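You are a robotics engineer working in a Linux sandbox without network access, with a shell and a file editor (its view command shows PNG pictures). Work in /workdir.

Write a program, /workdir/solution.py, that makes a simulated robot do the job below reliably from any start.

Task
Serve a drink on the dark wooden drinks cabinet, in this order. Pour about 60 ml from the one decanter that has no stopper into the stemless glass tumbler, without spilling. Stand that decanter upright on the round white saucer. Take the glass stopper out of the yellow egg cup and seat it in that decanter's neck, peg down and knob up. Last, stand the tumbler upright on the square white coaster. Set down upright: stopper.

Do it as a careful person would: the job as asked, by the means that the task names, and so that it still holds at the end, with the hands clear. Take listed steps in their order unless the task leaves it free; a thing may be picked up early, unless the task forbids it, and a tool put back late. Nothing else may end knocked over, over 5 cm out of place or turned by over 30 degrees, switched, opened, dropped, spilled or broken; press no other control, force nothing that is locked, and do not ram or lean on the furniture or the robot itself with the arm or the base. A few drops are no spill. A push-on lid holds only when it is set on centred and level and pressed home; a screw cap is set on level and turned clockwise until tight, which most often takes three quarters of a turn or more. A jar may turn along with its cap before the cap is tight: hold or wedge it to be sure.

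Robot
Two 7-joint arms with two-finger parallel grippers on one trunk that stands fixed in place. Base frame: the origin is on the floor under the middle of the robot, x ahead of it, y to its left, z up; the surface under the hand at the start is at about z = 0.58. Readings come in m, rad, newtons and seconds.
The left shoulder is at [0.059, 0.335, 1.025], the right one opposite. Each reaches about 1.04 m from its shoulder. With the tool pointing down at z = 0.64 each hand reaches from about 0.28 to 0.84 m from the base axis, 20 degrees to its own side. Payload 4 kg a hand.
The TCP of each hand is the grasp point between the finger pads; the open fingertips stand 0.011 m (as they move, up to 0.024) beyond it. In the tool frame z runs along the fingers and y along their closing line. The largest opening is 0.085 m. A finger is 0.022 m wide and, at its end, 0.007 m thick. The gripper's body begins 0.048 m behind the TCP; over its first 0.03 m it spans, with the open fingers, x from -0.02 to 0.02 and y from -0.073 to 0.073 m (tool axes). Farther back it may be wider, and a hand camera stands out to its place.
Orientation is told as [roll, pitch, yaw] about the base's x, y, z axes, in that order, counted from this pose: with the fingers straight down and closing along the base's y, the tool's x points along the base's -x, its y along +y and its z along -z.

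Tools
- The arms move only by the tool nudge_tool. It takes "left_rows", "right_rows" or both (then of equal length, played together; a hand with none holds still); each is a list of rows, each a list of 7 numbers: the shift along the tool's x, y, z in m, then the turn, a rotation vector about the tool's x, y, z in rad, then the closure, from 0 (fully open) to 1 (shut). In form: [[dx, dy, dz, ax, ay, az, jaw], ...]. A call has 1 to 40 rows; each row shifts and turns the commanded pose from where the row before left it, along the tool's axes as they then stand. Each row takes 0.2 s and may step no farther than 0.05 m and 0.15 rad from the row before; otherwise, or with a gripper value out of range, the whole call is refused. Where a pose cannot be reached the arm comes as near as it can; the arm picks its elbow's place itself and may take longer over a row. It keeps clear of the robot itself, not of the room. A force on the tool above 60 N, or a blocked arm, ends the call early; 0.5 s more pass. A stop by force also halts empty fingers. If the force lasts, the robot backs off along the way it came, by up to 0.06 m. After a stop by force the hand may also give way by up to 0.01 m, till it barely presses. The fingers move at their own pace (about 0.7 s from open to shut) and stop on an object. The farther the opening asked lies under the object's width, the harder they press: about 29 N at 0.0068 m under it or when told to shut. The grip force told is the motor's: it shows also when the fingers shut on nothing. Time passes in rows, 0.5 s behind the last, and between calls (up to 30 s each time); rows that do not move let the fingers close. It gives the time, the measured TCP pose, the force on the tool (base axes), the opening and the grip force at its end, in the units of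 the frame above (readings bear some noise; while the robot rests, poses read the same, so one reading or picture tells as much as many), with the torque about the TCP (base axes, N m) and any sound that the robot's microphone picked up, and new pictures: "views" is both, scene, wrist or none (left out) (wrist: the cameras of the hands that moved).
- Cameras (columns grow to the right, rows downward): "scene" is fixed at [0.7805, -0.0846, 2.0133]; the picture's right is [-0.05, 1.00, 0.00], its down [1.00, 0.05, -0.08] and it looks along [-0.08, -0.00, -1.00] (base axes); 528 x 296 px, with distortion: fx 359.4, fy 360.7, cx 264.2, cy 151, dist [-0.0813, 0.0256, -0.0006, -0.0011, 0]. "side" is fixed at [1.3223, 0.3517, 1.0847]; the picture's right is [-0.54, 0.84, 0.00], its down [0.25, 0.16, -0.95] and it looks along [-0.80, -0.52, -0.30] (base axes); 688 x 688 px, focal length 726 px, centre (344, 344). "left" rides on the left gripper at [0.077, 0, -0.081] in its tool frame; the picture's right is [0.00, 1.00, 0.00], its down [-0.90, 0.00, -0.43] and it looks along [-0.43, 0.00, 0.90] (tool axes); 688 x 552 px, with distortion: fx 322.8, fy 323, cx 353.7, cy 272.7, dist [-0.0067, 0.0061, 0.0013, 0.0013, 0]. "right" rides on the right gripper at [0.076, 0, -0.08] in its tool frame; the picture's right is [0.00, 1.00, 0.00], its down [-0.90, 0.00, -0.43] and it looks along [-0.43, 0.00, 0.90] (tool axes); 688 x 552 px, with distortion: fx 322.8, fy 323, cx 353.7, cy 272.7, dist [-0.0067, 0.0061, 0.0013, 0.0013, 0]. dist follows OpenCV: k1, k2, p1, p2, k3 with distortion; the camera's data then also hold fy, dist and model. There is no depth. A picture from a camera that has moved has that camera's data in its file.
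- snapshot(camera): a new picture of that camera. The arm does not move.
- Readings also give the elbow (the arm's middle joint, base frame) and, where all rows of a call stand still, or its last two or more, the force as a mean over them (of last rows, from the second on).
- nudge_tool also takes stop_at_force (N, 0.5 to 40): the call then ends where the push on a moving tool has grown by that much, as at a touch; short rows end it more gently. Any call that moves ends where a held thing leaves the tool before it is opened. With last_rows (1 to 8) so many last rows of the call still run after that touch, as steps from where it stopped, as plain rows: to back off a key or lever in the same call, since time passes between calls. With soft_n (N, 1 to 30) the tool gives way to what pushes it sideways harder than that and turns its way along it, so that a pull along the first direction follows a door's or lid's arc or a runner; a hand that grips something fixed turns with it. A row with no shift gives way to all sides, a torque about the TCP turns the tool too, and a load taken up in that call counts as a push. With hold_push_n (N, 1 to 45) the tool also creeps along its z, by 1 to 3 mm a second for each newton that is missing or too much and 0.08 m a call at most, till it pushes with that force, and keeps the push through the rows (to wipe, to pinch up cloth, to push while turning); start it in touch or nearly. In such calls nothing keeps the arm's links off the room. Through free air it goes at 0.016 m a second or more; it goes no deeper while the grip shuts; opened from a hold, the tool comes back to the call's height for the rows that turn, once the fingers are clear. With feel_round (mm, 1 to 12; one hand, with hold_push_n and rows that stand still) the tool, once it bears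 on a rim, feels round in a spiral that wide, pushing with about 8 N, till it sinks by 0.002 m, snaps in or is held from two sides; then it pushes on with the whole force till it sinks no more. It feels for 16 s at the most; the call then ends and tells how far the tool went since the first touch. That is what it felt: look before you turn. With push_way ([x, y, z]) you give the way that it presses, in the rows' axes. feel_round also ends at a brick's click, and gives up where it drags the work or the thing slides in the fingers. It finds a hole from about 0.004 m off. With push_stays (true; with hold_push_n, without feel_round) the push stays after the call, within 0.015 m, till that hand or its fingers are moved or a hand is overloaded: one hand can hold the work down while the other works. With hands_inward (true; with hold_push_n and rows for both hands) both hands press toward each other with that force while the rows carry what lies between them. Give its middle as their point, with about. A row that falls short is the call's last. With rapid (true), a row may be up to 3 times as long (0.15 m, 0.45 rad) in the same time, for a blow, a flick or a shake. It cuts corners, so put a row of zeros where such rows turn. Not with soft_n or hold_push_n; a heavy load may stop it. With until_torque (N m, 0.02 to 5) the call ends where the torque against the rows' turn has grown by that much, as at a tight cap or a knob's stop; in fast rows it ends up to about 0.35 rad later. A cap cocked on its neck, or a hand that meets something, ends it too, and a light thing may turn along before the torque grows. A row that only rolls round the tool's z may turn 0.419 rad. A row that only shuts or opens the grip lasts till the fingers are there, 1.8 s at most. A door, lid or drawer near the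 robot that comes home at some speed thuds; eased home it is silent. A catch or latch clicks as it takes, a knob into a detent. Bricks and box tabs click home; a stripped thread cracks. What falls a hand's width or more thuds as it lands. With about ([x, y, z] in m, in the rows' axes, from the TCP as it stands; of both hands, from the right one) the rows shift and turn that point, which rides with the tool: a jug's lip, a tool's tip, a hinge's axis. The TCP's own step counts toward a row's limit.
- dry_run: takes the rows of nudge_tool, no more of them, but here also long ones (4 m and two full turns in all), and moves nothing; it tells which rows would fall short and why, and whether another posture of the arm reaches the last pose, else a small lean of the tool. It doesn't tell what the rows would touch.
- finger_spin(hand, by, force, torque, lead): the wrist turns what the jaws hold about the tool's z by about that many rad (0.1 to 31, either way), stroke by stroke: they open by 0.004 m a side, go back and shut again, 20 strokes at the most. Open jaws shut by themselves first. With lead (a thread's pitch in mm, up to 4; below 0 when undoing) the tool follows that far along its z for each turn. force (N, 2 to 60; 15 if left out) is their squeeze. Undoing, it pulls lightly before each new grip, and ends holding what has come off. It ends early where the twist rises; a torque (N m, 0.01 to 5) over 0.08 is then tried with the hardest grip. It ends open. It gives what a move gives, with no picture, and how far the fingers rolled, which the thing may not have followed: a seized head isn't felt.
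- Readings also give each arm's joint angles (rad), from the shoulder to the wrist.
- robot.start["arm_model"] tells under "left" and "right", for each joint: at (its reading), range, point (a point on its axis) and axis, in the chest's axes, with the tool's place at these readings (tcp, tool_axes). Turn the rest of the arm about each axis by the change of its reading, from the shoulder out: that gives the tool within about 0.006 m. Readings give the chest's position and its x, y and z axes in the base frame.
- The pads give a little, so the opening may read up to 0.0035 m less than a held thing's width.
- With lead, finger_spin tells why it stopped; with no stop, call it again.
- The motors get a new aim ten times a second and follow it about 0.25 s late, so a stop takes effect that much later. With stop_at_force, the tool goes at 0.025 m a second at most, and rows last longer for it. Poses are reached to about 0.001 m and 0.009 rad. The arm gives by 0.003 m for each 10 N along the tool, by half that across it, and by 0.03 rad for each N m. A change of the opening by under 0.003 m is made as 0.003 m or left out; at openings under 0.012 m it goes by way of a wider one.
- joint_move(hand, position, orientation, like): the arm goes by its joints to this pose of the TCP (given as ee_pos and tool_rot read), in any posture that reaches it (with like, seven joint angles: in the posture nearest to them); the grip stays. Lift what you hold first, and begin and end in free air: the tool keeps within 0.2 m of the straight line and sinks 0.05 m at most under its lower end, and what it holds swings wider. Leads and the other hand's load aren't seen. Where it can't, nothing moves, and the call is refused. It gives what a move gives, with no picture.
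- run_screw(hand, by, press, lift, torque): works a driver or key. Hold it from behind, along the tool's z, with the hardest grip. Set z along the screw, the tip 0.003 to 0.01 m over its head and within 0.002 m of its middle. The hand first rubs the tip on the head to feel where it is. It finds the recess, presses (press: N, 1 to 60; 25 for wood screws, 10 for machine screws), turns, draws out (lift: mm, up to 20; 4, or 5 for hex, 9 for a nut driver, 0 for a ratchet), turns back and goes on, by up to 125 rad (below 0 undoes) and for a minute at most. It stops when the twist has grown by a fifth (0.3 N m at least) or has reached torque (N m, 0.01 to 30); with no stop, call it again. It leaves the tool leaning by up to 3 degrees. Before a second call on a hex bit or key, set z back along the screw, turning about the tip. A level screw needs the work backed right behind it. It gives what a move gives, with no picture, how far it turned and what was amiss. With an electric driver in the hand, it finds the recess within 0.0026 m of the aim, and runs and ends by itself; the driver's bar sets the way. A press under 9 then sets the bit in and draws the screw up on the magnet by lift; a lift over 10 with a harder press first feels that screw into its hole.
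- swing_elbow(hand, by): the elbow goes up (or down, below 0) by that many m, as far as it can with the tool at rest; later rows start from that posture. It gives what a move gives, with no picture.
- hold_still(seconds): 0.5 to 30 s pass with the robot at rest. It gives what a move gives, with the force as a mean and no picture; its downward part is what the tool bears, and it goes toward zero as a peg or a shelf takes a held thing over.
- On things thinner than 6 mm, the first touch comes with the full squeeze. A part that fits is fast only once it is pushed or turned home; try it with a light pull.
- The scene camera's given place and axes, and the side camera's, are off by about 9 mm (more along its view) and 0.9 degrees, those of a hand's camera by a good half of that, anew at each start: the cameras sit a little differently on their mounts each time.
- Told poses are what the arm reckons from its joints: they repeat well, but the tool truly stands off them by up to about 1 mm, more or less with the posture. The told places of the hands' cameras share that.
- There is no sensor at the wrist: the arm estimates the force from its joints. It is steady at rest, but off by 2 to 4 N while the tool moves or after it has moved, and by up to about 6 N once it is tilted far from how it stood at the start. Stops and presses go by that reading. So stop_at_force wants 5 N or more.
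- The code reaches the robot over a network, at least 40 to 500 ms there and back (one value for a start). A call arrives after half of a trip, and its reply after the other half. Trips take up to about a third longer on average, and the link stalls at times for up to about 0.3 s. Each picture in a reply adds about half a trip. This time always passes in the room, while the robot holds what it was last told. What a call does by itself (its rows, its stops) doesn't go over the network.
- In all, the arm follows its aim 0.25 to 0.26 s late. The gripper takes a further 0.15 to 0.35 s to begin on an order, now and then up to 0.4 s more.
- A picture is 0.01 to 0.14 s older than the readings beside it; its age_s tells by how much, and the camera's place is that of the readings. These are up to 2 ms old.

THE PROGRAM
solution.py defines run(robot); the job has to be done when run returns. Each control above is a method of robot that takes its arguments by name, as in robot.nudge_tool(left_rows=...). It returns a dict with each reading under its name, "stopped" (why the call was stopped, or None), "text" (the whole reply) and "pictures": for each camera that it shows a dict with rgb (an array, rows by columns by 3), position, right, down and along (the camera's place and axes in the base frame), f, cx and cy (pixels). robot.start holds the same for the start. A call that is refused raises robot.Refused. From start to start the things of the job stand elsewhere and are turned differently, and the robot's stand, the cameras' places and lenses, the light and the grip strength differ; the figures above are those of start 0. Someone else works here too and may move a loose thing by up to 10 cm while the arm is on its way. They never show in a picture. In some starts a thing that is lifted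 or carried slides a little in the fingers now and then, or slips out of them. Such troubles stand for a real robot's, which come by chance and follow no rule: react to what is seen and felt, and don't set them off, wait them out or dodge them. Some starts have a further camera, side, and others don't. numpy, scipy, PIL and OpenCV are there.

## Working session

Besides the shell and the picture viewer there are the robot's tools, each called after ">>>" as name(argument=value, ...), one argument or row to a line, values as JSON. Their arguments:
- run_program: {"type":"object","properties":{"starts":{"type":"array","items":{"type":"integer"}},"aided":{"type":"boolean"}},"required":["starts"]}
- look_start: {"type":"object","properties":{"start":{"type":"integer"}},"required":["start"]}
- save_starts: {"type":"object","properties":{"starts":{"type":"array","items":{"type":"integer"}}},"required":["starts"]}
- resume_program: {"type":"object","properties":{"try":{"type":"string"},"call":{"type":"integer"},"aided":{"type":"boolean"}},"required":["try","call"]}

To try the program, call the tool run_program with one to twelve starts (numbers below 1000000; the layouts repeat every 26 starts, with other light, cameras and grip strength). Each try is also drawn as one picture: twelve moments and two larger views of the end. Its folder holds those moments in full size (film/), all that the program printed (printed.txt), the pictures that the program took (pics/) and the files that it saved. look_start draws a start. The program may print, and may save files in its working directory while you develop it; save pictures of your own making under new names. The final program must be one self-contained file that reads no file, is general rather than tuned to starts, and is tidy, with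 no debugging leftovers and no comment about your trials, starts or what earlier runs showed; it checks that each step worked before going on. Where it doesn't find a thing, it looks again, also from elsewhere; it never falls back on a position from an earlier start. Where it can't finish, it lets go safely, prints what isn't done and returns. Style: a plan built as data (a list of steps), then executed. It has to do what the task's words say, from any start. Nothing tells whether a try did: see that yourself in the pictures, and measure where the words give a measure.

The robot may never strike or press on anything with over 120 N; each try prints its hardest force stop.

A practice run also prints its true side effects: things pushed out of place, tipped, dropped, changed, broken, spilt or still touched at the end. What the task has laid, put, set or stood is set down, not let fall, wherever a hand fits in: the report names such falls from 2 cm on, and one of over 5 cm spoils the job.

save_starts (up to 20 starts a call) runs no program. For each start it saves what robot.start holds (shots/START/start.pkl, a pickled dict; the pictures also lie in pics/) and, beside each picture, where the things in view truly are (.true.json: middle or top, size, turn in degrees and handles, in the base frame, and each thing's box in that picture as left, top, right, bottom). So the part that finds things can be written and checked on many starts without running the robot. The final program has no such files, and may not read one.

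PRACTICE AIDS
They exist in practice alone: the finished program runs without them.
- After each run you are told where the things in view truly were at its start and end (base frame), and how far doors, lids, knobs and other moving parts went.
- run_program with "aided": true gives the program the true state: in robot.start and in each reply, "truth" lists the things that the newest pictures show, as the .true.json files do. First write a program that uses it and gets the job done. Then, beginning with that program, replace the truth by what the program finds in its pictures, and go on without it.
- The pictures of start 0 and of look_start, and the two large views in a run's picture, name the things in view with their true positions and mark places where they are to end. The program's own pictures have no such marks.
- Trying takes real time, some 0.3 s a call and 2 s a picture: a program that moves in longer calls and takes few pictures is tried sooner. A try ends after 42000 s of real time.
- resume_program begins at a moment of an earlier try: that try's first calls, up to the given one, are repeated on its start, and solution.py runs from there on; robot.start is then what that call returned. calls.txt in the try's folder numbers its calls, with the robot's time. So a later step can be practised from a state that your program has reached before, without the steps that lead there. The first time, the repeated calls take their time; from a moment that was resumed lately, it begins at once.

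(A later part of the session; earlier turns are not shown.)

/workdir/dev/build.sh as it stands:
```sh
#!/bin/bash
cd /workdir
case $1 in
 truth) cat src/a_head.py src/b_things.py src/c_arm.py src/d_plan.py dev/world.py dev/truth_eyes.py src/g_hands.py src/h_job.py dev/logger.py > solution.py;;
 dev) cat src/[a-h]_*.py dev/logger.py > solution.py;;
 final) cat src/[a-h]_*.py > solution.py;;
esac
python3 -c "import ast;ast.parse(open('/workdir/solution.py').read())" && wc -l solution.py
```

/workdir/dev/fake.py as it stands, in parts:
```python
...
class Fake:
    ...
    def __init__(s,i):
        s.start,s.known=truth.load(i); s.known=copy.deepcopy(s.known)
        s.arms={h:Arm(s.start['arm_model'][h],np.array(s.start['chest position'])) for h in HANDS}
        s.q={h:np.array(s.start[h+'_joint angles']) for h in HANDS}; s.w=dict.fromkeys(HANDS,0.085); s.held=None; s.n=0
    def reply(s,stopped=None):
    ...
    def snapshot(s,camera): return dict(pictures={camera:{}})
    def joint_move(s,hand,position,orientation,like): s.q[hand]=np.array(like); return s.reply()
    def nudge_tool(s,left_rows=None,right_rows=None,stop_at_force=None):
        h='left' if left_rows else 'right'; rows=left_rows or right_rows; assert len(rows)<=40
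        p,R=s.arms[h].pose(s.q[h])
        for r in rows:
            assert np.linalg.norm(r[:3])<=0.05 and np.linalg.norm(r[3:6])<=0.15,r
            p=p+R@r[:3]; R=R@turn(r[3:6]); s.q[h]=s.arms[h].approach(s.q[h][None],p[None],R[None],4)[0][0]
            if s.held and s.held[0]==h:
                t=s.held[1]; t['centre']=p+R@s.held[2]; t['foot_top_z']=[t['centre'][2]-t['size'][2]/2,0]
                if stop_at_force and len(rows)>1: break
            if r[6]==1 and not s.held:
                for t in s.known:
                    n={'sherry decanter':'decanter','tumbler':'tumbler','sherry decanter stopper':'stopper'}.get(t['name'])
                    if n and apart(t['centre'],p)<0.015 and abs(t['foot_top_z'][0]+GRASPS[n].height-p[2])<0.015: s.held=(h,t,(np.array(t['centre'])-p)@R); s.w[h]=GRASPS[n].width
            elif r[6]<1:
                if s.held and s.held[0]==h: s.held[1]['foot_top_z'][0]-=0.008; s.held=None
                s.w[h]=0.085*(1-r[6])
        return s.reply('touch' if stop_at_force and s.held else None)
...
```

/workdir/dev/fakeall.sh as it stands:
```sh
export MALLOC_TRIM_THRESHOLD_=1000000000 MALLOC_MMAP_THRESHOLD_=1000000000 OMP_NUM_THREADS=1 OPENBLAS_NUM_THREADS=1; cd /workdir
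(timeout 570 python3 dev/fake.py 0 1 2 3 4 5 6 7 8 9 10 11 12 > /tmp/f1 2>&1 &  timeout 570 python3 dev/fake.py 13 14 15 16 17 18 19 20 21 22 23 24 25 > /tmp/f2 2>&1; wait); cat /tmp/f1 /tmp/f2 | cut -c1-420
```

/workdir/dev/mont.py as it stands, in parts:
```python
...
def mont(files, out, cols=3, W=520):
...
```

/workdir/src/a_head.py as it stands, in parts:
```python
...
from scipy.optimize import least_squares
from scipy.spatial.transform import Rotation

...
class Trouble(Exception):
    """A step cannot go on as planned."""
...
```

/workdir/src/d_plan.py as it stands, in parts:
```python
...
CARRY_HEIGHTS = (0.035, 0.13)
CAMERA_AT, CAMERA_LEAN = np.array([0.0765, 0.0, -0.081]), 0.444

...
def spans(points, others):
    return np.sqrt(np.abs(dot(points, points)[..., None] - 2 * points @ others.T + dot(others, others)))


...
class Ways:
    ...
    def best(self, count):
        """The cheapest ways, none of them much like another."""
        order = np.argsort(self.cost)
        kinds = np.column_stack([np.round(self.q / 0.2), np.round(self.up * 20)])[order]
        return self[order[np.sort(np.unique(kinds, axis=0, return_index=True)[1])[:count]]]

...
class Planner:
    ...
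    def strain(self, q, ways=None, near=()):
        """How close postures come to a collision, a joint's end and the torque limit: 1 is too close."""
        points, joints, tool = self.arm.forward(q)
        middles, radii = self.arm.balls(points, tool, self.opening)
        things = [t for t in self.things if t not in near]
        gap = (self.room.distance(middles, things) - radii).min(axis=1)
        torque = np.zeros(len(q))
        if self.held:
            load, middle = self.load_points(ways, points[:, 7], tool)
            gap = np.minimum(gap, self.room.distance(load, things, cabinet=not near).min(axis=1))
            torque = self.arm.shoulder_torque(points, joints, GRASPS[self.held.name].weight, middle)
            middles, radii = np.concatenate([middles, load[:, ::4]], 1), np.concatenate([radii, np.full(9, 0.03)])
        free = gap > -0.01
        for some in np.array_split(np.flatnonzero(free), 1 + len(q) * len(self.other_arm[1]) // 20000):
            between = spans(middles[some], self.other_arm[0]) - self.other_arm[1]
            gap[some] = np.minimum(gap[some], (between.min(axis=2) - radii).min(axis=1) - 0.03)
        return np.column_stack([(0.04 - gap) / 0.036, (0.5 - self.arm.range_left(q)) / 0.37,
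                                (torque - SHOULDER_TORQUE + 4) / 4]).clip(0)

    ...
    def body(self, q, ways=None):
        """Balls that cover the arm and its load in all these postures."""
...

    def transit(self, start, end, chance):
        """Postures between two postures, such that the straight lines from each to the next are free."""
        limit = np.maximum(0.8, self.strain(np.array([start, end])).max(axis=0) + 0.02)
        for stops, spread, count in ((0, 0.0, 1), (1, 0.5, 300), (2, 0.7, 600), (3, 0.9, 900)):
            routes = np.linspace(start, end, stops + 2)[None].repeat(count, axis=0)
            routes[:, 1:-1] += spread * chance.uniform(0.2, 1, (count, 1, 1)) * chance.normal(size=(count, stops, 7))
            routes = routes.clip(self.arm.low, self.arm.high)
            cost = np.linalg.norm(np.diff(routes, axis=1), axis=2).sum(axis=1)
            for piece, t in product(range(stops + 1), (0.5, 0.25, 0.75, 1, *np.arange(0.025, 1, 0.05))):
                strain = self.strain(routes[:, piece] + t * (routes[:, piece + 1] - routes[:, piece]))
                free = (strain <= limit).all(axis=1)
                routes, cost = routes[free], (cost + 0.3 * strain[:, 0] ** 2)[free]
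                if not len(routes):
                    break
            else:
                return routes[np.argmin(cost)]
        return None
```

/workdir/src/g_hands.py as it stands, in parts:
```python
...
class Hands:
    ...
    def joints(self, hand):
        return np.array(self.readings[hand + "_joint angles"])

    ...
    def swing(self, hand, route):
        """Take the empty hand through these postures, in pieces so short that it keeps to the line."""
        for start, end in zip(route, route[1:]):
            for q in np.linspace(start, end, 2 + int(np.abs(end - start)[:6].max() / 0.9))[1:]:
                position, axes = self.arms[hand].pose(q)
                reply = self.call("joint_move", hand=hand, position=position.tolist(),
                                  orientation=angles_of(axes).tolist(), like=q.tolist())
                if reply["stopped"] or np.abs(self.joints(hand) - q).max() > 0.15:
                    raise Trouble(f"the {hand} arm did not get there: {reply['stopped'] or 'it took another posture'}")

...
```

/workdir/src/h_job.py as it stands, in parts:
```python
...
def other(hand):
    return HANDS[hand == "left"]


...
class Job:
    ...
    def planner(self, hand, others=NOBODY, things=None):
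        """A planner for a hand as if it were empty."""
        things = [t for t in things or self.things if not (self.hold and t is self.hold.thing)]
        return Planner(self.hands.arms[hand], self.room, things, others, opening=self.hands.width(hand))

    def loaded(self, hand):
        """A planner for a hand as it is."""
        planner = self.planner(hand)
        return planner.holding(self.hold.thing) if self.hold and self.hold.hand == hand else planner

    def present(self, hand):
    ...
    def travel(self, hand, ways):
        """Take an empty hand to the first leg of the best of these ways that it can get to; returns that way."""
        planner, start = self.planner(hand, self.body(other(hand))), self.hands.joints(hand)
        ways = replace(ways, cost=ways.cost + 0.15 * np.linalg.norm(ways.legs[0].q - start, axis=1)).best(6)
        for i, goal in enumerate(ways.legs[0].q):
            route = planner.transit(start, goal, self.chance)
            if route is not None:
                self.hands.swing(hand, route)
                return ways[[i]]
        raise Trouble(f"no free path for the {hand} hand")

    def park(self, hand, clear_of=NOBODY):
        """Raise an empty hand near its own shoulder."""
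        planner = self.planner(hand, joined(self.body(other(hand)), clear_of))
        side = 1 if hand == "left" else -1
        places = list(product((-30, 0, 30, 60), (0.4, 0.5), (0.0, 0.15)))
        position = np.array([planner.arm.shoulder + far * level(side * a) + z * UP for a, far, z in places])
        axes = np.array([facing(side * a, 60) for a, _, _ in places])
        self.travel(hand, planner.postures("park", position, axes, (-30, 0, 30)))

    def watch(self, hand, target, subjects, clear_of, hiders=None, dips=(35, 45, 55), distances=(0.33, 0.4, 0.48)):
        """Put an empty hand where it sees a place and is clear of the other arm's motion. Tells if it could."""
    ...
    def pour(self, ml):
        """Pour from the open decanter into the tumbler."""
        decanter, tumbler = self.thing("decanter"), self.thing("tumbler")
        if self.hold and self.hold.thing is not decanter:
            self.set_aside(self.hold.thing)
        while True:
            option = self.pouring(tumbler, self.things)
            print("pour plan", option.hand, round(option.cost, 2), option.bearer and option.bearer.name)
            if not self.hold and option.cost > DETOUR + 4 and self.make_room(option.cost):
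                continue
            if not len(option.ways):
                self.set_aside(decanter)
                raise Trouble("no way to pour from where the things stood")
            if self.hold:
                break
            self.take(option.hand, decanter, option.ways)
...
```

```bash
cd /workdir && python3 - <<'E'
s=open('src/d_plan.py').read()
old=s[s.index("    def transit("):]
new='''    def transit(self, start, ways, chance):
        """Postures with free straight lines between them, from start to the beginning of a way; and that way."""
        ends = np.vstack([start, ways.legs[0].q])
        least = (ways.cost + TRAVEL_PRICE * spans(ends[1:] * LEVERS, ends[:1] * LEVERS)[:, 0]).min()
        for count in (0, 400, 1500):
            between = start + chance.uniform(0, 1, (count, 1)) * (ends[chance.integers(1, len(ends), count)] - start)
            between += chance.uniform(0.1, 1, (count, 1)) * chance.normal(size=(count, 7))
            nodes = np.vstack([ends, between[(self.strain(between) < 0.5).all(axis=1)]])
            lengths = spans(nodes * LEVERS, nodes * LEVERS)
            linked = lengths <= np.sort(lengths, axis=1)[:, min(6, len(nodes) - 1), None]
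            linked[0], linked[np.arange(len(nodes)), 1 + lengths[:, 1:len(ends)].argmin(axis=1)] = True, True
            a, b = np.nonzero(np.triu(linked | linked.T, 1))
            strain = self.strain(nodes)
            limit, worst = np.maximum(0.75, np.maximum(strain[a], strain[b]) + 0.02), np.zeros(len(a))
            for t in sorted(np.arange(1, 64) / 64, key=lambda t: t.as_integer_ratio()[1]):
                due = np.flatnonzero((worst < np.inf) & (lengths[a, b] > 0.015 * t.as_integer_ratio()[1]))
                strain = self.strain(nodes[a[due]] + t * (nodes[b[due]] - nodes[a[due]]))
                worst[due] = np.where((strain <= limit[due]).all(axis=1), np.maximum(worst[due], strain[:, 0]), np.inf)
            graph = np.full(lengths.shape, np.inf)
            graph[a, b] = TRAVEL_PRICE * lengths[a, b] + 0.3 * worst ** 2 + 0.05
            costs, before = dijkstra(graph, directed=False, indices=0, return_predecessors=True)
            costs = costs[1:len(ends)] + ways.cost
            if costs.min() < (np.inf if count else least + 0.6):
                route = [1 + np.argmin(costs)]
                while route[0]:
                    route.insert(0, before[route[0]])
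                return nodes[route], ways[[route[-1] - 1]]
        raise Trouble("there is no free path")
'''
s=s.replace(old,new)
s=s.replace("CAMERA_AT, CAMERA_LEAN","LEVERS = np.array([0.8, 0.8, 0.5, 0.55, 0.3, 0.3, 0.12])      # about how far a radian of each joint moves the hand\nTRAVEL_PRICE = 0.3\nCAMERA_AT, CAMERA_LEAN",1)
s=s.replace('''        free = gap > -0.01
        for some in np.array_split(np.flatnonzero(free), 1 + len(q) * len(self.other_arm[1]) // 20000):
''','''        for some in np.array_split(np.flatnonzero(gap > -0.01), 1 + len(q) * len(self.other_arm[1]) // 20000):
''')
open('src/d_plan.py','w').write(s)
s=open('src/a_head.py').read()
s=s.replace("from scipy.spatial.transform","from scipy.sparse.csgraph import dijkstra\nfrom scipy.spatial.transform")
open('src/a_head.py','w').write(s)
s=open('src/h_job.py').read()
old=s[s.index("        planner, start = self.planner(hand, self.body(other(hand))), self.hands.joints(hand)"):s.index("    def park(")]
new='''        planner, start = self.planner(hand, self.body(other(hand))), self.hands.joints(hand)
        ways = ways[planner.strain(ways.legs[0].q)[:, 0] <= 1]
        if not len(ways):
            raise Trouble(f"there is no room for the {hand} hand")
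        route, way = planner.transit(start, ways.best(24), self.chance)
        self.hands.swing(hand, route)
        return way

'''
s=s.replace(old,new)
s=s.replace('''        planner = self.planner(hand)
        watched = self.watch(''','''        planner = self.planner(hand)
        self.park(hand)
        watched = self.watch(''')
s=s.replace('''        """A planner for a hand as if it were empty."""
        things = [t for t in things or self.things if not (self.hold and t is self.hold.thing)]
''','''        """A planner for a hand as if it were empty."""
        things = [t for t in things or self.things if not (self.hold and t is self.hold.thing)]
''')
open('src/h_job.py','w').write(s)
s=open('src/g_hands.py').read()
s=s.replace('''            for q in np.linspace(start, end, 2 + int(np.abs(end - start)[:6].max() / 0.9))[1:]:''','''            for q in np.linspace(start, end, 1 + int(np.ceil(np.abs(end - start)[:6].max() / 0.9 - 0.01)))[1:]:''')
s=s.replace("np.abs(end - start)[:6].max() / 0.9 - 0.01","np.abs((end - start) * LEVERS).max() / 0.6 - 0.005")
open('src/g_hands.py','w').write(s)
E
dev/build.sh truth; bash dev/fakeall.sh | sed 's/pour plan/P/g; s/move //g; s/on //g' | cut -c1-330
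```

```text
1170 solution.py
0 80 7 P right 4.39 saucer | P right 3.99 saucer | decanter right saucer 0.53 | stopper right decanter 2.14 | stopper right decanter 2.11 | tumbler left coaster 0.28 | tumbler left coaster 0.22
1 83 8 P left 5.16 saucer | P left 4.86 saucer | decanter left saucer 1.73 | stopper left decanter 0.52 | stopper left decanter 0.48 | tumbler left coaster 1.34 | tumbler left coaster 1.77
2 85 6 P left 2.47 saucer | P left 2.33 saucer | decanter left saucer 0.43 | stopper right decanter 2.78 | stopper right decanter 1.85 | tumbler left coaster 0.34 | tumbler left coaster 0.72
3 99 31 P left 7.92 None | P left 7.57 None | decanter left None 4.38 | decanter right saucer 0.48 | decanter right saucer 0.39 | stopper left decanter 0.57 | stopper left decanter 0.53 | tumbler left coaster 0.29 | tumbler left coaster 0.2
4 83 6 P left 1.74 saucer | P left 1.53 saucer | decanter left saucer 0.45 | stopper left decanter 0.94 | stopper left decanter 0.81 | tumbler left coaster 0.3 | tumbler left coaster 0.2
5 77 7 P left 4.68 saucer | P left 4.43 saucer | decanter left saucer 1.39 | stopper left decanter 0.5 | stopper left decanter 0.46 | tumbler left coaster 0.27 | tumbler left coaster 0.2
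6 83 6 P right 5.16 saucer | P right 4.82 saucer | decanter right saucer 0.37 | stopper right decanter 0.61 | stopper right decanter 0.56 | tumbler right coaster 0.32 | tumbler right coaster 0.25
7 126 37 P left inf saucer | tumbler right None 13.85 | tumbler right None 13.68 | P left 9.35 None | P left 8.97 None | decanter left None 4.71 | decanter right saucer 0.59 | decanter right saucer 0.5 | stopper left decanter 0.92 | stopper left decanter 0.84 | tumbler left coaster 0.93 | tumbler left coaster 1.15
8 99 32 P left 8.24 None | P left 7.96 None | decanter left None 4.6 | decanter right saucer 0.54 | decanter right saucer 0.42 | stopper right decanter 0.47 | stopper right decanter 0.44 | tumbler left coaster 3.01 | tumbler left coaster 2.92
9 82 21 P right 7.61 saucer | P right 7.06 saucer | decanter right saucer 0.82 | stopper right decanter 0.53 | stopper right decanter 0.49 | tumbler right coaster 0.29 | tumbler right coaster 0.19
10 81 7 P right 4.58 saucer | P right 4.24 saucer | decanter right saucer 0.43 | stopper right decanter 0.48 | stopper right decanter 0.43 | tumbler left coaster 0.3 | tumbler left coaster 0.24
11 82 7 P right 6.26 saucer | P right 5.45 saucer | decanter right saucer 0.54 | stopper left decanter 0.54 | stopper left decanter 0.5 | tumbler left coaster 1.52 | tumbler left coaster 1.34
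12 79 6 P left 1.79 saucer | P left 1.66 saucer | decanter left saucer 0.56 | stopper left decanter 0.6 | stopper left decanter 0.51 | tumbler right coaster 1.59 | tumbler right coaster 1.53
13 83 9 P right 3.47 saucer | P right 3.09 saucer | decanter right saucer 0.43 | stopper right decanter 0.51 | stopper right decanter 0.48 | tumbler left coaster 0.3 | tumbler left coaster 0.24
14 65 31 P left 6.99 saucer | P left 7.37 saucer | decanter left saucer 1.58 | stopper left decanter 0.49 | stopper left decanter 0.46 | tumbler left coaster 3.14 | tumbler left coaster inf | stand the tumbler the coaster: no way to the tumbler | tumbler left coaster inf | stand the tumbler the coaster: no way to the tumbler | t
15 80 7 P right 4.91 saucer | P right 4.58 saucer | decanter right saucer 0.42 | stopper right decanter 0.52 | stopper right decanter 0.47 | tumbler left coaster 0.22 | tumbler left coaster 0.18
16 75 7 P right 4.29 saucer | P right 3.98 saucer | decanter right saucer 0.38 | stopper right decanter 0.55 | stopper right decanter 0.52 | tumbler left coaster 0.41 | tumbler left coaster 0.28
17 81 7 P right 3.81 saucer | P right 3.56 saucer | decanter right saucer 0.54 | stopper right decanter 0.97 | stopper right decanter 0.94 | tumbler left coaster 0.22 | tumbler left coaster 0.18
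18 82 5 P left 6.31 saucer | P left 6.17 saucer | decanter left saucer 1.76 | stopper left decanter 2.14 | stopper left decanter 2.03 | tumbler right coaster 0.5 | tumbler right coaster 0.37
19 97 22 P left inf saucer | tumbler right None 11.37 | tumbler right None 10.74 | P left 6.21 saucer | P left 5.97 saucer | decanter left saucer 2.31 | stopper right decanter 0.57 | stopper right decanter 0.53 | tumbler left coaster 0.3 | tumbler left coaster 0.25
20 85 6 P right 3.97 saucer | P right 3.57 saucer | decanter right saucer 0.44 | stopper left decanter 0.56 | stopper left decanter 0.51 | tumbler left coaster 1.0 | tumbler left coaster 0.92
21 79 7 P left 3.75 saucer | P left 3.42 saucer | decanter left saucer 0.41 | stopper left decanter 0.47 | stopper left decanter 0.44 | tumbler left coaster 0.74 | tumbler left coaster 0.65
22 79 18 P left 8.32 saucer | P left 7.8 saucer | decanter left saucer 2.73 | stopper left decanter 0.54 | stopper left decanter 0.49 | tumbler left coaster 0.56 | tumbler left coaster 0.46
23 81 7 P right 6.97 saucer | P right 6.54 saucer | decanter right saucer 0.38 | stopper right decanter 1.48 | stopper right decanter 1.23 | tumbler right coaster 1.38 | tumbler right coaster 1.26
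24 82 7 P right 5.01 saucer | P right 4.87 saucer | decanter right saucer 0.45 | stopper left decanter 0.68 | stopper left decanter 0.62 | tumbler left coaster 0.3 | tumbler left coaster 0.21
25 80 7 P left 2.17 saucer | P left 1.96 saucer | decanter left saucer 0.5 | stopper right decanter 0.8 | stopper right decanter 0.65 | tumbler right coaster 0.31 | tumbler right coaster 0.24
```

>>> run_program(
  starts=[0,2,3,7],
  aided=true,
)

```text
start 0: the program ran to its end; ended at 267 s after 160 calls; force stops 0; side effects: stopper tipped; picture: runs/008_start0/film.png
truly, at the start (base frame, m): sherry decanter middle [0.967, -0.073, 0.681], turned -141.0 degrees; tumbler middle [0.658, -0.01, 0.626], turned -29.0 degrees; saucer top [0.772, -0.256, 0.585], turned 59.0 degrees; sherry decanter stopper middle [0.75, 0.029, 0.651], turned -45.0 degrees; marble coaster middle [0.572, -0.194, 0.584], turned 104.0 degrees; brandy decanter stopper middle [0.573, -0.417, 0.801], turned -45.0 degrees; port decanter stopper middle [0.46, -0.53, 0.771], turned -45.0 degrees; brandy decanter middle [0.573, -0.417, 0.686], turned -45.0 degrees; sherry glass middle [0.474, -0.276, 0.635], turned -45.0 degrees; port decanter middle [0.46, -0.53, 0.671], turned -45.0 degrees; sherry glass middle [0.375, -0.474, 0.635], turned -45.0 degrees; blue-rimmed saucer middle [0.772, -0.256, 0.589], turned 59.0 degrees
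truly, at the end (base frame, m): sherry decanter middle [0.773, -0.257, 0.688], turned 175.0 degrees; tumbler middle [0.658, -0.01, 0.626], turned -29.0 degrees; saucer top [0.771, -0.257, 0.585], turned 60.0 degrees; sherry decanter stopper middle [0.828, -0.094, 0.603], turned -23.0 degrees; marble coaster middle [0.572, -0.194, 0.584], turned 104.0 degrees; brandy decanter stopper middle [0.573, -0.417, 0.801], turned -45.0 degrees; sherry glass middle [0.474, -0.276, 0.635], turned -45.0 degrees; brandy decanter middle [0.573, -0.417, 0.686], turned -45.0 degrees; blue-rimmed saucer middle [0.771, -0.257, 0.589], turned 60.0 degrees; port decanter stopper middle [0.46, -0.53, 0.771], turned -45.0 degrees; sherry glass middle [0.375, -0.474, 0.635], turned -45.0 degrees; port decanter middle [0.46, -0.53, 0.671], turned -45.0 degrees; egg cup middle [0.75, 0.028, 0.611], turned -45.0 degrees
truly, parts that move: left glass slider slides from 0 (shut) to 360 (open) mm: 0 at the start, 0 to 0 on the way, 0 at the end
find the things on the cabinet: the right arm did not get there: it took another posture
done: find the things on the cabinet
pour plan right 4.4 saucer
pour about 60 ml into the tumbler: the right arm did not get there: it took another posture
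pour plan right 4.4 saucer
in hand decanter shift [ 0.5 -0.  -0.2] tilt 0 w 0.0335 28.8
pour plan right 4.06 saucer
in hand decanter shift [-1.5  0.2  1.4] tilt 1 w 0.0328 29.2
tilt 79.5 0.0 0.0352
tilt 81.0 0.0 0.0352
tilt 82.5 0.0 0.0355
tilt 84.0 0.0 0.0355
tilt 85.5 0.0 0.0355
tilt 87.0 0.0 0.0355
tilt 88.5 0.0 0.0355
tilt 90.0 0.0 0.0355
tilt 91.5 0.0 0.036
tilt 93.0 0.0 0.036
tilt 94.5 0.0 0.036
tilt 96.0 0.0 0.036
tilt 97.5 0.043 0.036
tilt 99.0 0.494 0.0365
tilt 100.0 0.548 0.0365
tilt 101.0 0.509 0.0365
tilt 102.0 0.401 0.0365
tilt 103.0 0.493 0.0365
done: pour about 60 ml into the tumbler
move decanter right on saucer 0.54
in hand decanter shift [-5.2  0.3  1.9] tilt 2 w 0.0328 29.2
touch decanter True [ 0.4 -0.9  8.7] [2.9, 0.6, -8.4]
done: stand the decanter on the saucer
move stopper right on decanter 2.34
in hand stopper shift [-0.7  1.8 -0.8] tilt 1 w 0.0395 29.1
move stopper right on decanter 2.34
in hand stopper shift [-0.2  1.3 -0.7] tilt 1 w 0.0395 28.8
touch stopper True [ 2.4  0.3 13.2] [-0.4, 1.2, 1.1]
seat the stopper in the decanter: the stopper has moved
move stopper left on decanter inf
seat the stopper in the decanter: no way to move the stopper
move stopper left on decanter inf
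seat the stopper in the decanter: no way to move the stopper
move stopper left on decanter inf
seat the stopper in the decanter: no way to move the stopper
move stopper left on decanter inf
seat the stopper in the decanter: no way to move the stopper
not done: seat the stopper in the decanter; stand the tumbler on the coaster; take the hands clear
calls 161 pictures 61 t 266.6 cpu 12

start 2: the program ran to its end; ended at 378 s after 210 calls; force stops 0; side effects: none; picture: runs/008_start2/film.png
truly, at the start (base frame, m): sherry decanter middle [0.754, 0.697, 0.681], turned 90.0 degrees; tumbler middle [0.788, 0.463, 0.626], turned 139.0 degrees; saucer top [0.787, 0.256, 0.585], turned -99.0 degrees; sherry decanter stopper middle [0.56, 0.5, 0.651], turned 0.0 degrees; marble coaster middle [0.512, 0.197, 0.584], turned 130.0 degrees; brandy decanter stopper middle [0.75, 0.06, 0.801], turned 0.0 degrees; sherry glass middle [0.578, 0.66, 0.635], turned 0.0 degrees; sherry glass middle [0.578, 0.09, 0.635], turned 0.0 degrees
truly, at the end (base frame, m): sherry decanter middle [0.789, 0.255, 0.689], turned 54.0 degrees; tumbler middle [0.512, 0.197, 0.634], turned 173.0 degrees; saucer top [0.786, 0.256, 0.585], turned -99.0 degrees; sherry decanter stopper middle [0.798, 0.252, 0.798], turned -25.0 degrees; marble coaster middle [0.512, 0.197, 0.584], turned 131.0 degrees; brandy decanter stopper middle [0.75, 0.06, 0.801], turned 0.0 degrees; sherry glass middle [0.578, 0.09, 0.635], turned 0.0 degrees; port decanter stopper middle [0.75, -0.1, 0.771], turned 0.0 degrees
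truly, parts that move: right glass slider slides from 0 (shut) to 360 (open) mm: 0 at the start, 0 to 0 on the way, 0 at the end; left glass slider slides from 0 (shut) to 360 (open) mm: 0 at the start, 0 to 0 on the way, 0 at the end
done: find the things on the cabinet
pour plan left 2.47 saucer
in hand decanter shift [ 0.5 -0.  -0. ] tilt 0 w 0.0333 38.8
pour plan left 2.35 saucer
in hand decanter shift [ 0.2  0.3 -0.1] tilt 0 w 0.0333 38.8
tilt 79.5 0.0 0.0339
tilt 81.0 0.0 0.0339
tilt 82.5 0.0 0.0339
tilt 84.0 0.0 0.0339
tilt 85.5 0.0 0.0339
tilt 87.0 0.0 0.0339
tilt 88.5 0.0 0.0339
tilt 90.0 0.0 0.0339
tilt 91.5 0.0 0.0339
tilt 93.0 0.039 0.0339
tilt 94.5 0.309 0.0339
tilt 95.5 0.285 0.0339
tilt 96.5 0.352 0.0339
tilt 97.5 0.433 0.0339
tilt 98.5 0.447 0.0339
done: pour about 60 ml into the tumbler
move decanter left on saucer 0.43
in hand decanter shift [-1.2  0.1 -7.1] tilt 6 w 0.0326 38.8
touch decanter True [1.  0.5 5.8] [1.5, -1.5, -6.3]
move decanter left on saucer 3.01
in hand decanter shift [ 8.5  3.1 -0.9] tilt 6 w 0.0346 38.9
move decanter left on saucer 2.89
in hand decanter shift [7.4 1.1 0. ] tilt 5 w 0.0336 38.8
touch decanter True [ 1.4  0.4 -4. ] [2.1, 0.5, -6.0]
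done: stand the decanter on the saucer
move stopper right on decanter 2.78
in hand stopper shift [ 0.9 -0.5  0.5] tilt 0 w 0.0397 38.9
move stopper right on decanter 1.9
in hand stopper shift [0.9 0.4 0.8] tilt 0 w 0.0397 38.3
touch stopper True [ 2.7  2.7 16.8] [-1.1, -0.3, 3.5]
done: seat the stopper in the decanter
move tumbler left on coaster 0.34
in hand tumbler shift [ 0.  0. -0.] tilt 0 w 0.0768 38.1
move tumbler left on coaster 0.71
in hand tumbler shift [ 0.8 -0.6  0.2] tilt 0 w 0.0768 38.4
touch tumbler True [ 0.1 -0.  -0.2] [0.6, -3.1, -2.7]
done: stand the tumbler on the coaster
done: take the hands clear
calls 211 pictures 77 t 378.4 cpu 14

start 3: the program ran to its end; ended at 451 s after 205 calls; force stops 0; side effects: none; picture: runs/008_start3/film.png
truly, at the start (base frame, m): sherry decanter middle [0.943, 0.031, 0.681], turned 141.0 degrees; tumbler middle [0.507, -0.075, 0.626], turned 105.0 degrees; saucer top [0.702, -0.273, 0.585], turned 129.0 degrees; sherry decanter stopper middle [0.749, 0.099, 0.651], turned -45.0 degrees; marble coaster middle [0.651, 0.039, 0.584], turned 22.0 degrees; brandy decanter stopper middle [0.573, -0.346, 0.801], turned -45.0 degrees; sherry glass middle [0.479, -0.21, 0.635], turned -45.0 degrees; port decanter stopper middle [0.46, -0.459, 0.771], turned -45.0 degrees; brandy decanter middle [0.573, -0.346, 0.686], turned -45.0 degrees; sherry glass middle [0.38, -0.408, 0.635], turned -45.0 degrees; port decanter middle [0.46, -0.459, 0.671], turned -45.0 degrees; blue-rimmed saucer middle [0.702, -0.273, 0.589], turned 129.0 degrees
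truly, at the end (base frame, m): sherry decanter middle [0.702, -0.273, 0.688], turned 85.0 degrees; tumbler middle [0.651, 0.037, 0.634], turned 122.0 degrees; saucer top [0.702, -0.273, 0.585], turned 129.0 degrees; sherry decanter stopper middle [0.702, -0.274, 0.798], turned -69.0 degrees; marble coaster middle [0.651, 0.039, 0.584], turned 22.0 degrees; brandy decanter stopper middle [0.573, -0.346, 0.801], turned -45.0 degrees; sherry glass middle [0.479, -0.21, 0.635], turned -45.0 degrees
truly, parts that move: left glass slider slides from 0 (shut) to 360 (open) mm: 0 at the start, 0 to 0 on the way, 0 at the end; right glass slider slides from 0 (shut) to 360 (open) mm: 0 at the start, 0 to 0 on the way, 0 at the end
done: find the things on the cabinet
pour plan left 7.92 None
in hand decanter shift [ 0.5  0.  -0.2] tilt 0 w 0.0333 38.4
pour plan left 7.6 None
in hand decanter shift [ 0.6 -0.9 -0.4] tilt 1 w 0.0333 38.4
tilt 79.5 0.0 0.034
tilt 81.0 0.0 0.034
tilt 82.5 0.0 0.034
tilt 84.0 0.0 0.034
tilt 85.5 0.0 0.034
tilt 87.0 0.0 0.034
tilt 88.5 0.0 0.034
tilt 90.0 0.0 0.034
tilt 91.5 0.0 0.034
tilt 93.0 0.053 0.034
tilt 94.0 0.569 0.034
tilt 95.0 0.629 0.034
tilt 96.0 0.689 0.034
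tilt 97.0 0.523 0.034
done: pour about 60 ml into the tumbler
move decanter left on None 4.38
in hand decanter shift [ 1.1 -2.3  7.4] tilt 6 w 0.0326 38.4
touch decanter True [0.1 0.  5. ] [1.3, -4.3, -8.3]
stand the decanter on the saucer: the decanter has moved
move decanter right on saucer 0.54
in hand decanter shift [ 0.5 -0.  -0.1] tilt 0 w 0.0337 39.1
move decanter right on saucer 0.43
in hand decanter shift [-4.3  0.1 -0.9] tilt 0 w 0.0337 39.2
touch decanter True [-0.1 -0.5  6.9] [-0.7, 0.5, -8.0]
done: stand the decanter on the saucer
move stopper left on decanter 0.57
in hand stopper shift [0.6 0.9 0. ] tilt 1 w 0.0394 38.9
move stopper left on decanter 0.53
in hand stopper shift [0.5 1.5 1.5] tilt 1 w 0.0394 38.9
touch stopper True [0.6 0.1 1. ] [-1.2, -1.5, -0.8]
done: seat the stopper in the decanter
move tumbler left on coaster 0.29
in hand tumbler shift [0.4 1.1 0.8] tilt 0 w 0.0779 39.2
move tumbler left on coaster 0.2
in hand tumbler shift [0.4 1.3 1. ] tilt 0 w 0.0779 38.4
touch tumbler True [ 0.9 -0.6  0.3] [-0.2, -2.9, -4.8]
done: stand the tumbler on the coaster
done: take the hands clear
calls 206 pictures 76 t 451.0 cpu 41

start 7: the program ran to its end; ended at 552 s after 255 calls; force stops 0; side effects: none; picture: runs/008_start7/film.png
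truly, at the start (base frame, m): sherry decanter middle [0.972, 0.131, 0.681], turned 12.0 degrees; tumbler middle [0.941, -0.041, 0.626], turned 56.0 degrees; saucer top [0.767, -0.293, 0.585], turned 141.0 degrees; sherry decanter stopper middle [0.785, 0.064, 0.651], turned -45.0 degrees; marble coaster middle [0.558, -0.252, 0.584], turned -139.0 degrees; brandy decanter stopper middle [0.608, -0.382, 0.801], turned -45.0 degrees; port decanter stopper middle [0.495, -0.495, 0.771], turned -45.0 degrees; sherry glass middle [0.456, -0.223, 0.635], turned -45.0 degrees; brandy decanter middle [0.608, -0.382, 0.686], turned -45.0 degrees
truly, at the end (base frame, m): sherry decanter middle [0.767, -0.293, 0.688], turned -38.0 degrees; tumbler middle [0.557, -0.253, 0.634], turned 4.0 degrees; saucer top [0.767, -0.293, 0.585], turned 141.0 degrees; sherry decanter stopper middle [0.767, -0.293, 0.798], turned -100.0 degrees; marble coaster middle [0.558, -0.252, 0.584], turned -139.0 degrees; brandy decanter stopper middle [0.608, -0.382, 0.801], turned -45.0 degrees; port decanter stopper middle [0.495, -0.495, 0.771], turned -45.0 degrees; brandy decanter middle [0.608, -0.382, 0.686], turned -45.0 degrees; sherry glass middle [0.456, -0.223, 0.635], turned -45.0 degrees; port decanter middle [0.495, -0.495, 0.671], turned -45.0 degrees; sherry glass middle [0.357, -0.421, 0.635], turned -45.0 degrees
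truly, parts that move: left glass slider slides from 0 (shut) to 360 (open) mm: 0 at the start, 0 to 0 on the way, 0 at the end; right glass slider slides from 0 (shut) to 360 (open) mm: 0 at the start, 0 to 0 on the way, 0 at the end
done: find the things on the cabinet
pour plan left inf saucer
move tumbler right on None 17.4
in hand tumbler shift [ 0.6 -1.7  1.3] tilt 0 w 0.0781 40.2
move tumbler right on None 17.24
in hand tumbler shift [ 0.  -1.4  1.5] tilt 0 w 0.0781 40.8
touch tumbler True [0.4 0.  0.2] [0.2, 0.6, -0.8]
pour plan left 12.86 None
in hand decanter shift [ 0.5 -0.  -0.1] tilt 0 w 0.0336 41.0
pour plan left 12.03 None
in hand decanter shift [-0.1 -0.7  0.2] tilt 1 w 0.0336 40.7
tilt 79.5 0.0 0.0339
tilt 81.0 0.0 0.0339
tilt 82.5 0.0 0.0339
tilt 84.0 0.0 0.0339
tilt 85.5 0.0 0.0339
tilt 87.0 0.0 0.0339
tilt 88.5 0.0 0.0339
tilt 90.0 0.0 0.0339
tilt 91.5 0.15 0.0339
tilt 92.5 0.548 0.0339
tilt 93.5 0.61 0.0339
tilt 94.5 0.657 0.0339
tilt 95.5 0.599 0.0339
done: pour about 60 ml into the tumbler
move decanter left on None 4.54
in hand decanter shift [-0.8 -0.1  1.2] tilt 0 w 0.0336 40.7
touch decanter True [ 0.5 -1.2  0.9] [4.0, -3.3, -7.5]
move decanter right on saucer 0.59
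in hand decanter shift [ 0.5  0.  -0.2] tilt 0 w 0.0336 41.1
move decanter right on saucer 0.49
in hand decanter shift [ 0.5  1.4 -0.4] tilt 0 w 0.0336 40.9
touch decanter True [0.1 0.5 2.5] [0.6, -0.6, -8.3]
done: stand the decanter on the saucer
move stopper right on decanter 1.86
in hand stopper shift [ 0.3 -0.  -0.4] tilt 0 w 0.0397 40.8
move stopper right on decanter 1.7
in hand stopper shift [-0.  -0.2  0.8] tilt 0 w 0.0397 40.6
touch stopper True [1.  0.2 0.8] [0.3, -0.5, 0.8]
done: seat the stopper in the decanter
move tumbler left on coaster 0.95
in hand tumbler shift [ 0. -0. -0.] tilt 0 w 0.0784 40.7
move tumbler left on None 4.61
in hand tumbler shift [-0.1  0.1 -0.1] tilt 0 w 0.0784 40.5
touch tumbler True [0.  0.1 0. ] [1.8, -2.2, -3.1]
move tumbler left on coaster 0.95
in hand tumbler shift [-0.5  0.6 -0.6] tilt 0 w 0.0787 40.1
move tumbler left on coaster 1.76
in hand tumbler shift [0.1 0.1 0.1] tilt 0 w 0.0784 40.4
touch tumbler True [-0.3 -0.4  0.1] [0.6, -1.7, -4.3]
done: stand the tumbler on the coaster
done: take the hands clear
calls 256 pictures 91 t 551.6 cpu 44
```

View /workdir/runs/008_start2/film.png

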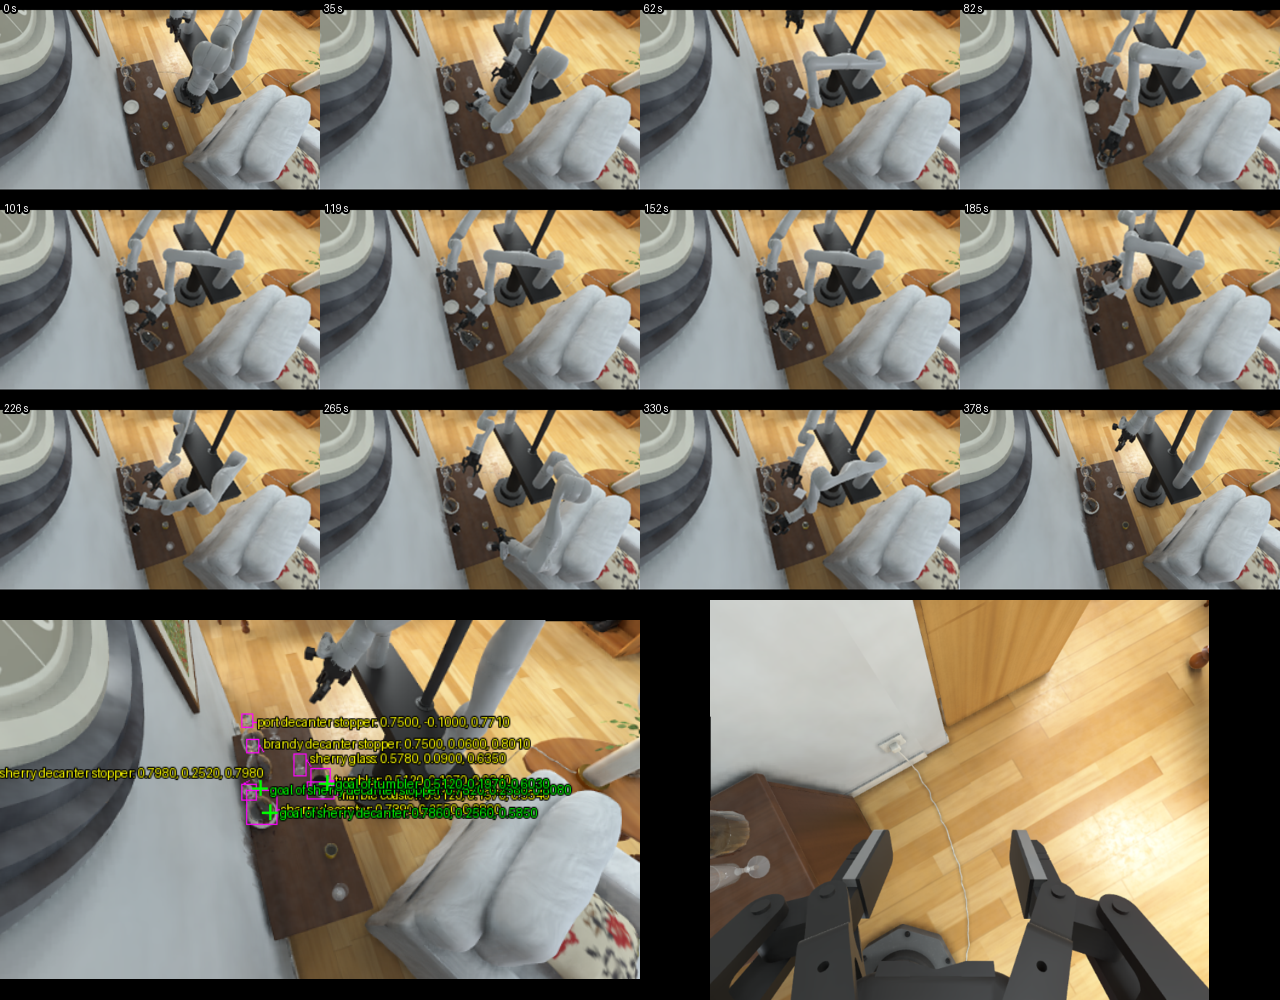

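```bash
cd /workdir; du -sh runs/008*; df -h . | tail -1; cat > dev/logs.py <<'E'
import pickle, cv2, numpy as np
def load(run):
    D=pickle.load(open(f'/workdir/runs/{run}/dump.pkl','rb'))
    return D['log'],D['shots']
def dec(s):
    s=dict(s)
    if s['rgb'].ndim<3: s['rgb']=cv2.imdecode(s['rgb'],cv2.IMREAD_COLOR)
    return s
E
cat > /tmp/l.py <<'E'
import sys; sys.path.insert(0,'dev')
from logs import *
L,S=load('008_start0')
for i,(n,tag,kw,r) in enumerate(L[:32]):
    if n=='joint_move':
        h=kw['hand']; print(i,tag,h,np.round(kw['like'],2),np.round(np.array(r[h+'_joint angles'])-kw['like'],2),r['t'], r['text'][:60].replace('\n',' '))
for i,(n,tag,kw,r) in enumerate(L):
    if 'stop_at_force' in kw: print(i,tag,r['stopped'])
print([(i,s['camera'],s['tag'].split('/')[0:2]) for i,s in enumerate(S)][:20])
E
python3 /tmp/l.py
```

```text
63M	runs/008_start0
81M	runs/008_start2
73M	runs/008_start3
100M	runs/008_start7
/dev/vda        252G  2.1G   80G   3% /
1 swing/travel/survey left [-0.26  0.95 -0.65  1.26 -0.16  0.5   1.02] [ 0. -0.  0. -0.  0.  0. -0.] 5.3 t: 5.3 left_ee_pos: [0.7787, 0.1271, 0.9199] left_tool_rot: 
3 swing/travel/survey right [-0.16  0.78 -1.01  1.65 -0.66 -0.08  1.45] [ 0.   -0.01  0.01  0.01  0.16  0.   -0.16] 10.6 t: 10.6 left_ee_pos: [0.7789, 0.1269, 0.9199] left_tool_rot:
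5 swing/travel/survey right [-0.62  0.66 -0.5   1.8  -0.64  0.55  1.89] [-0.01  0.   -0.01  0.    0.   -0.01  0.  ] 13.7 t: 13.7 left_ee_pos: [0.7789, 0.1268, 0.9198] left_tool_rot:
6 swing/travel/survey right [-1.07  0.54  0.    1.94 -0.78  1.18  2.49] [ 0.   -0.    0.01  0.   -0.01  0.    0.01] 16.2 t: 16.2 left_ee_pos: [0.7789, 0.1268, 0.9198] left_tool_rot:
8 swing/travel/survey left [-0.15  0.87 -0.7   1.49 -0.23  0.39  1.12] [-0.   -0.   -0.    0.01  0.01 -0.01 -0.02] 17.9 t: 17.9 left_ee_pos: [0.6675, 0.0038, 0.9199] left_tool_rot:
10 swing/travel/survey right [-0.47  0.59  0.    1.84 -1.06  0.94  2.21] [-0.02  0.   -0.03  0.    0.01 -0.02 -0.01] 20.4 t: 20.4 left_ee_pos: [0.6676, 0.004, 0.9201] left_tool_rot: 
12 swing/travel/survey left [ 0.07  0.85 -0.71  1.53 -0.25  0.38  1.14] [-0.01  0.   -0.01  0.    0.01 -0.   -0.01] 22.7 t: 22.7 left_ee_pos: [0.5645, -0.1235, 0.9194] left_tool_rot
14 swing/travel/survey right [-0.    0.77 -0.    1.46 -1.1   0.67  1.7 ] [ 0.01  0.    0.03 -0.   -0.02  0.02  0.01] 25.3 t: 25.3 left_ee_pos: [0.5644, -0.1235, 0.9194] left_tool_rot
16 swing/travel/park/take/pour right [-0.01  0.16 -0.01  1.9   0.    0.56  0.  ] [ 0.   -0.    0.01  0.   -0.02 -0.    0.03] 33.0 t: 33.0 left_ee_pos: [0.5643, -0.1237, 0.9194] left_tool_rot
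17 swing/travel/watch/take/pour left [-0.    1.18 -0.57  1.42 -0.32 -0.43 -0.45] [-0.    0.   -0.   -0.   -0.01  0.    0.01] 39.1 t: 39.1 left_ee_pos: [0.8311, 0.0543, 0.8087] left_tool_rot:
19 swing/travel/take/pour right [-0.15  0.67 -0.33  1.73  0.02  0.29  0.47] [-0.   -0.   -0.    0.    0.01 -0.   -0.01] 42.7 t: 42.7 left_ee_pos: [0.8313, 0.0547, 0.8089] left_tool_rot:
20 swing/travel/take/pour right [-0.3   1.18 -0.67  1.56  0.04  0.03  0.94] [ 0.   -0.    0.   -0.    0.16  0.   -0.16] 44.8 t: 44.8 left_ee_pos: [0.8312, 0.0547, 0.8089] left_tool_rot:
21 swing/travel/park/take/pour right [-0.16  0.67 -0.34  1.73  0.1   0.3   0.39] [-0. -0. -0.  0. -0. -0.  0.] 48.7 t: 48.7 left_ee_pos: [0.8311, 0.0546, 0.8087] left_tool_rot:
22 swing/travel/park/take/pour right [-0.01  0.16 -0.01  1.9   0.    0.56  0.  ] [-0.01 -0.   -0.01  0.   -0.01 -0.    0.01] 50.7 t: 50.7 left_ee_pos: [0.831, 0.0546, 0.8087] left_tool_rot: 
24 swing/travel/take/pour right [-0.17  0.75 -0.42  1.67 -0.07  0.1   0.57] [-0.    0.   -0.    0.    0.06  0.   -0.05] 54.2 t: 54.2 left_ee_pos: [0.8312, 0.0548, 0.8089] left_tool_rot:
25 swing/travel/take/pour right [-0.32  1.33 -0.82  1.44 -0.14 -0.35  1.12] [ 0.01 -0.01  0.02 -0.    0.03  0.   -0.05] 56.4 t: 56.4 left_ee_pos: [0.8312, 0.0547, 0.8089] left_tool_rot:
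26 swing/travel/take/pour right [-0.37  1.67 -1.24  1.28 -0.09 -0.41  1.5 ] [-0.01  0.01 -0.03 -0.   -0.04  0.01  0.07] 58.7 t: 58.7 left_ee_pos: [0.8312, 0.0547, 0.8089] left_tool_rot:
33 touch/take/pour None
121 touch/put/move/stand stopped in row 5 (right hand): the force on the tool changed by as much as was asked; the commanded pose now lies on the row's line, as far along as the tool got
138 touch/take/move/stand None
156 touch/put/move/stand stopped in row 7 (right hand): the force on the tool changed by as much as was asked; the commanded pose now lies on the row's line, as far along as the tool got
[(0, 'scene', ['_run_code', '_run_module_as_main']), (1, 'right', ['_run_code', '_run_module_as_main']), (2, 'left', ['_run_code', '_run_module_as_main']), (3, 'side', ['_run_code', '_run_module_as_main']), (4, 'left', ['survey', '_run_code']), (5, 'left', ['survey', '_run_code']), (6, 'right', ['survey', '_run_code']), (7, 'left', ['survey', '_run_code']), (8, 'right', ['survey', '_run_code']), (9, 'left', ['survey', '_run_code']), (10, 'right', ['survey', '_run_code']), (11, 'left', ['confirm', 'take']), (12, 'right', ['confirm', 'take']), (13, 'left', ['confirm', 'take']), (14, 'right', ['confirm', 'take']), (15, 'right', ['take', 'pour']), (16, 'left', ['confirm', 'pour']), (17, 'left', ['confirm', 'pour']), (18, 'right', ['pour', '_run_code']), (19, 'left', ['confirm', 'pour'])]
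```

```bash
cd /workdir && cat > /tmp/v.py <<'E'
import sys; sys.path.insert(0,'dev')
from logs import *; from mont import mont
L,S=load('008_start0'); L3,S3=load('008_start2')
a=[dec(s)['rgb'][:,:,::-1] for s in S if s['tag'].startswith('survey')][:6]
mont(a,'/tmp/o.png',3,640)
E
python3 /tmp/v.py
```

```text
(no output)
```

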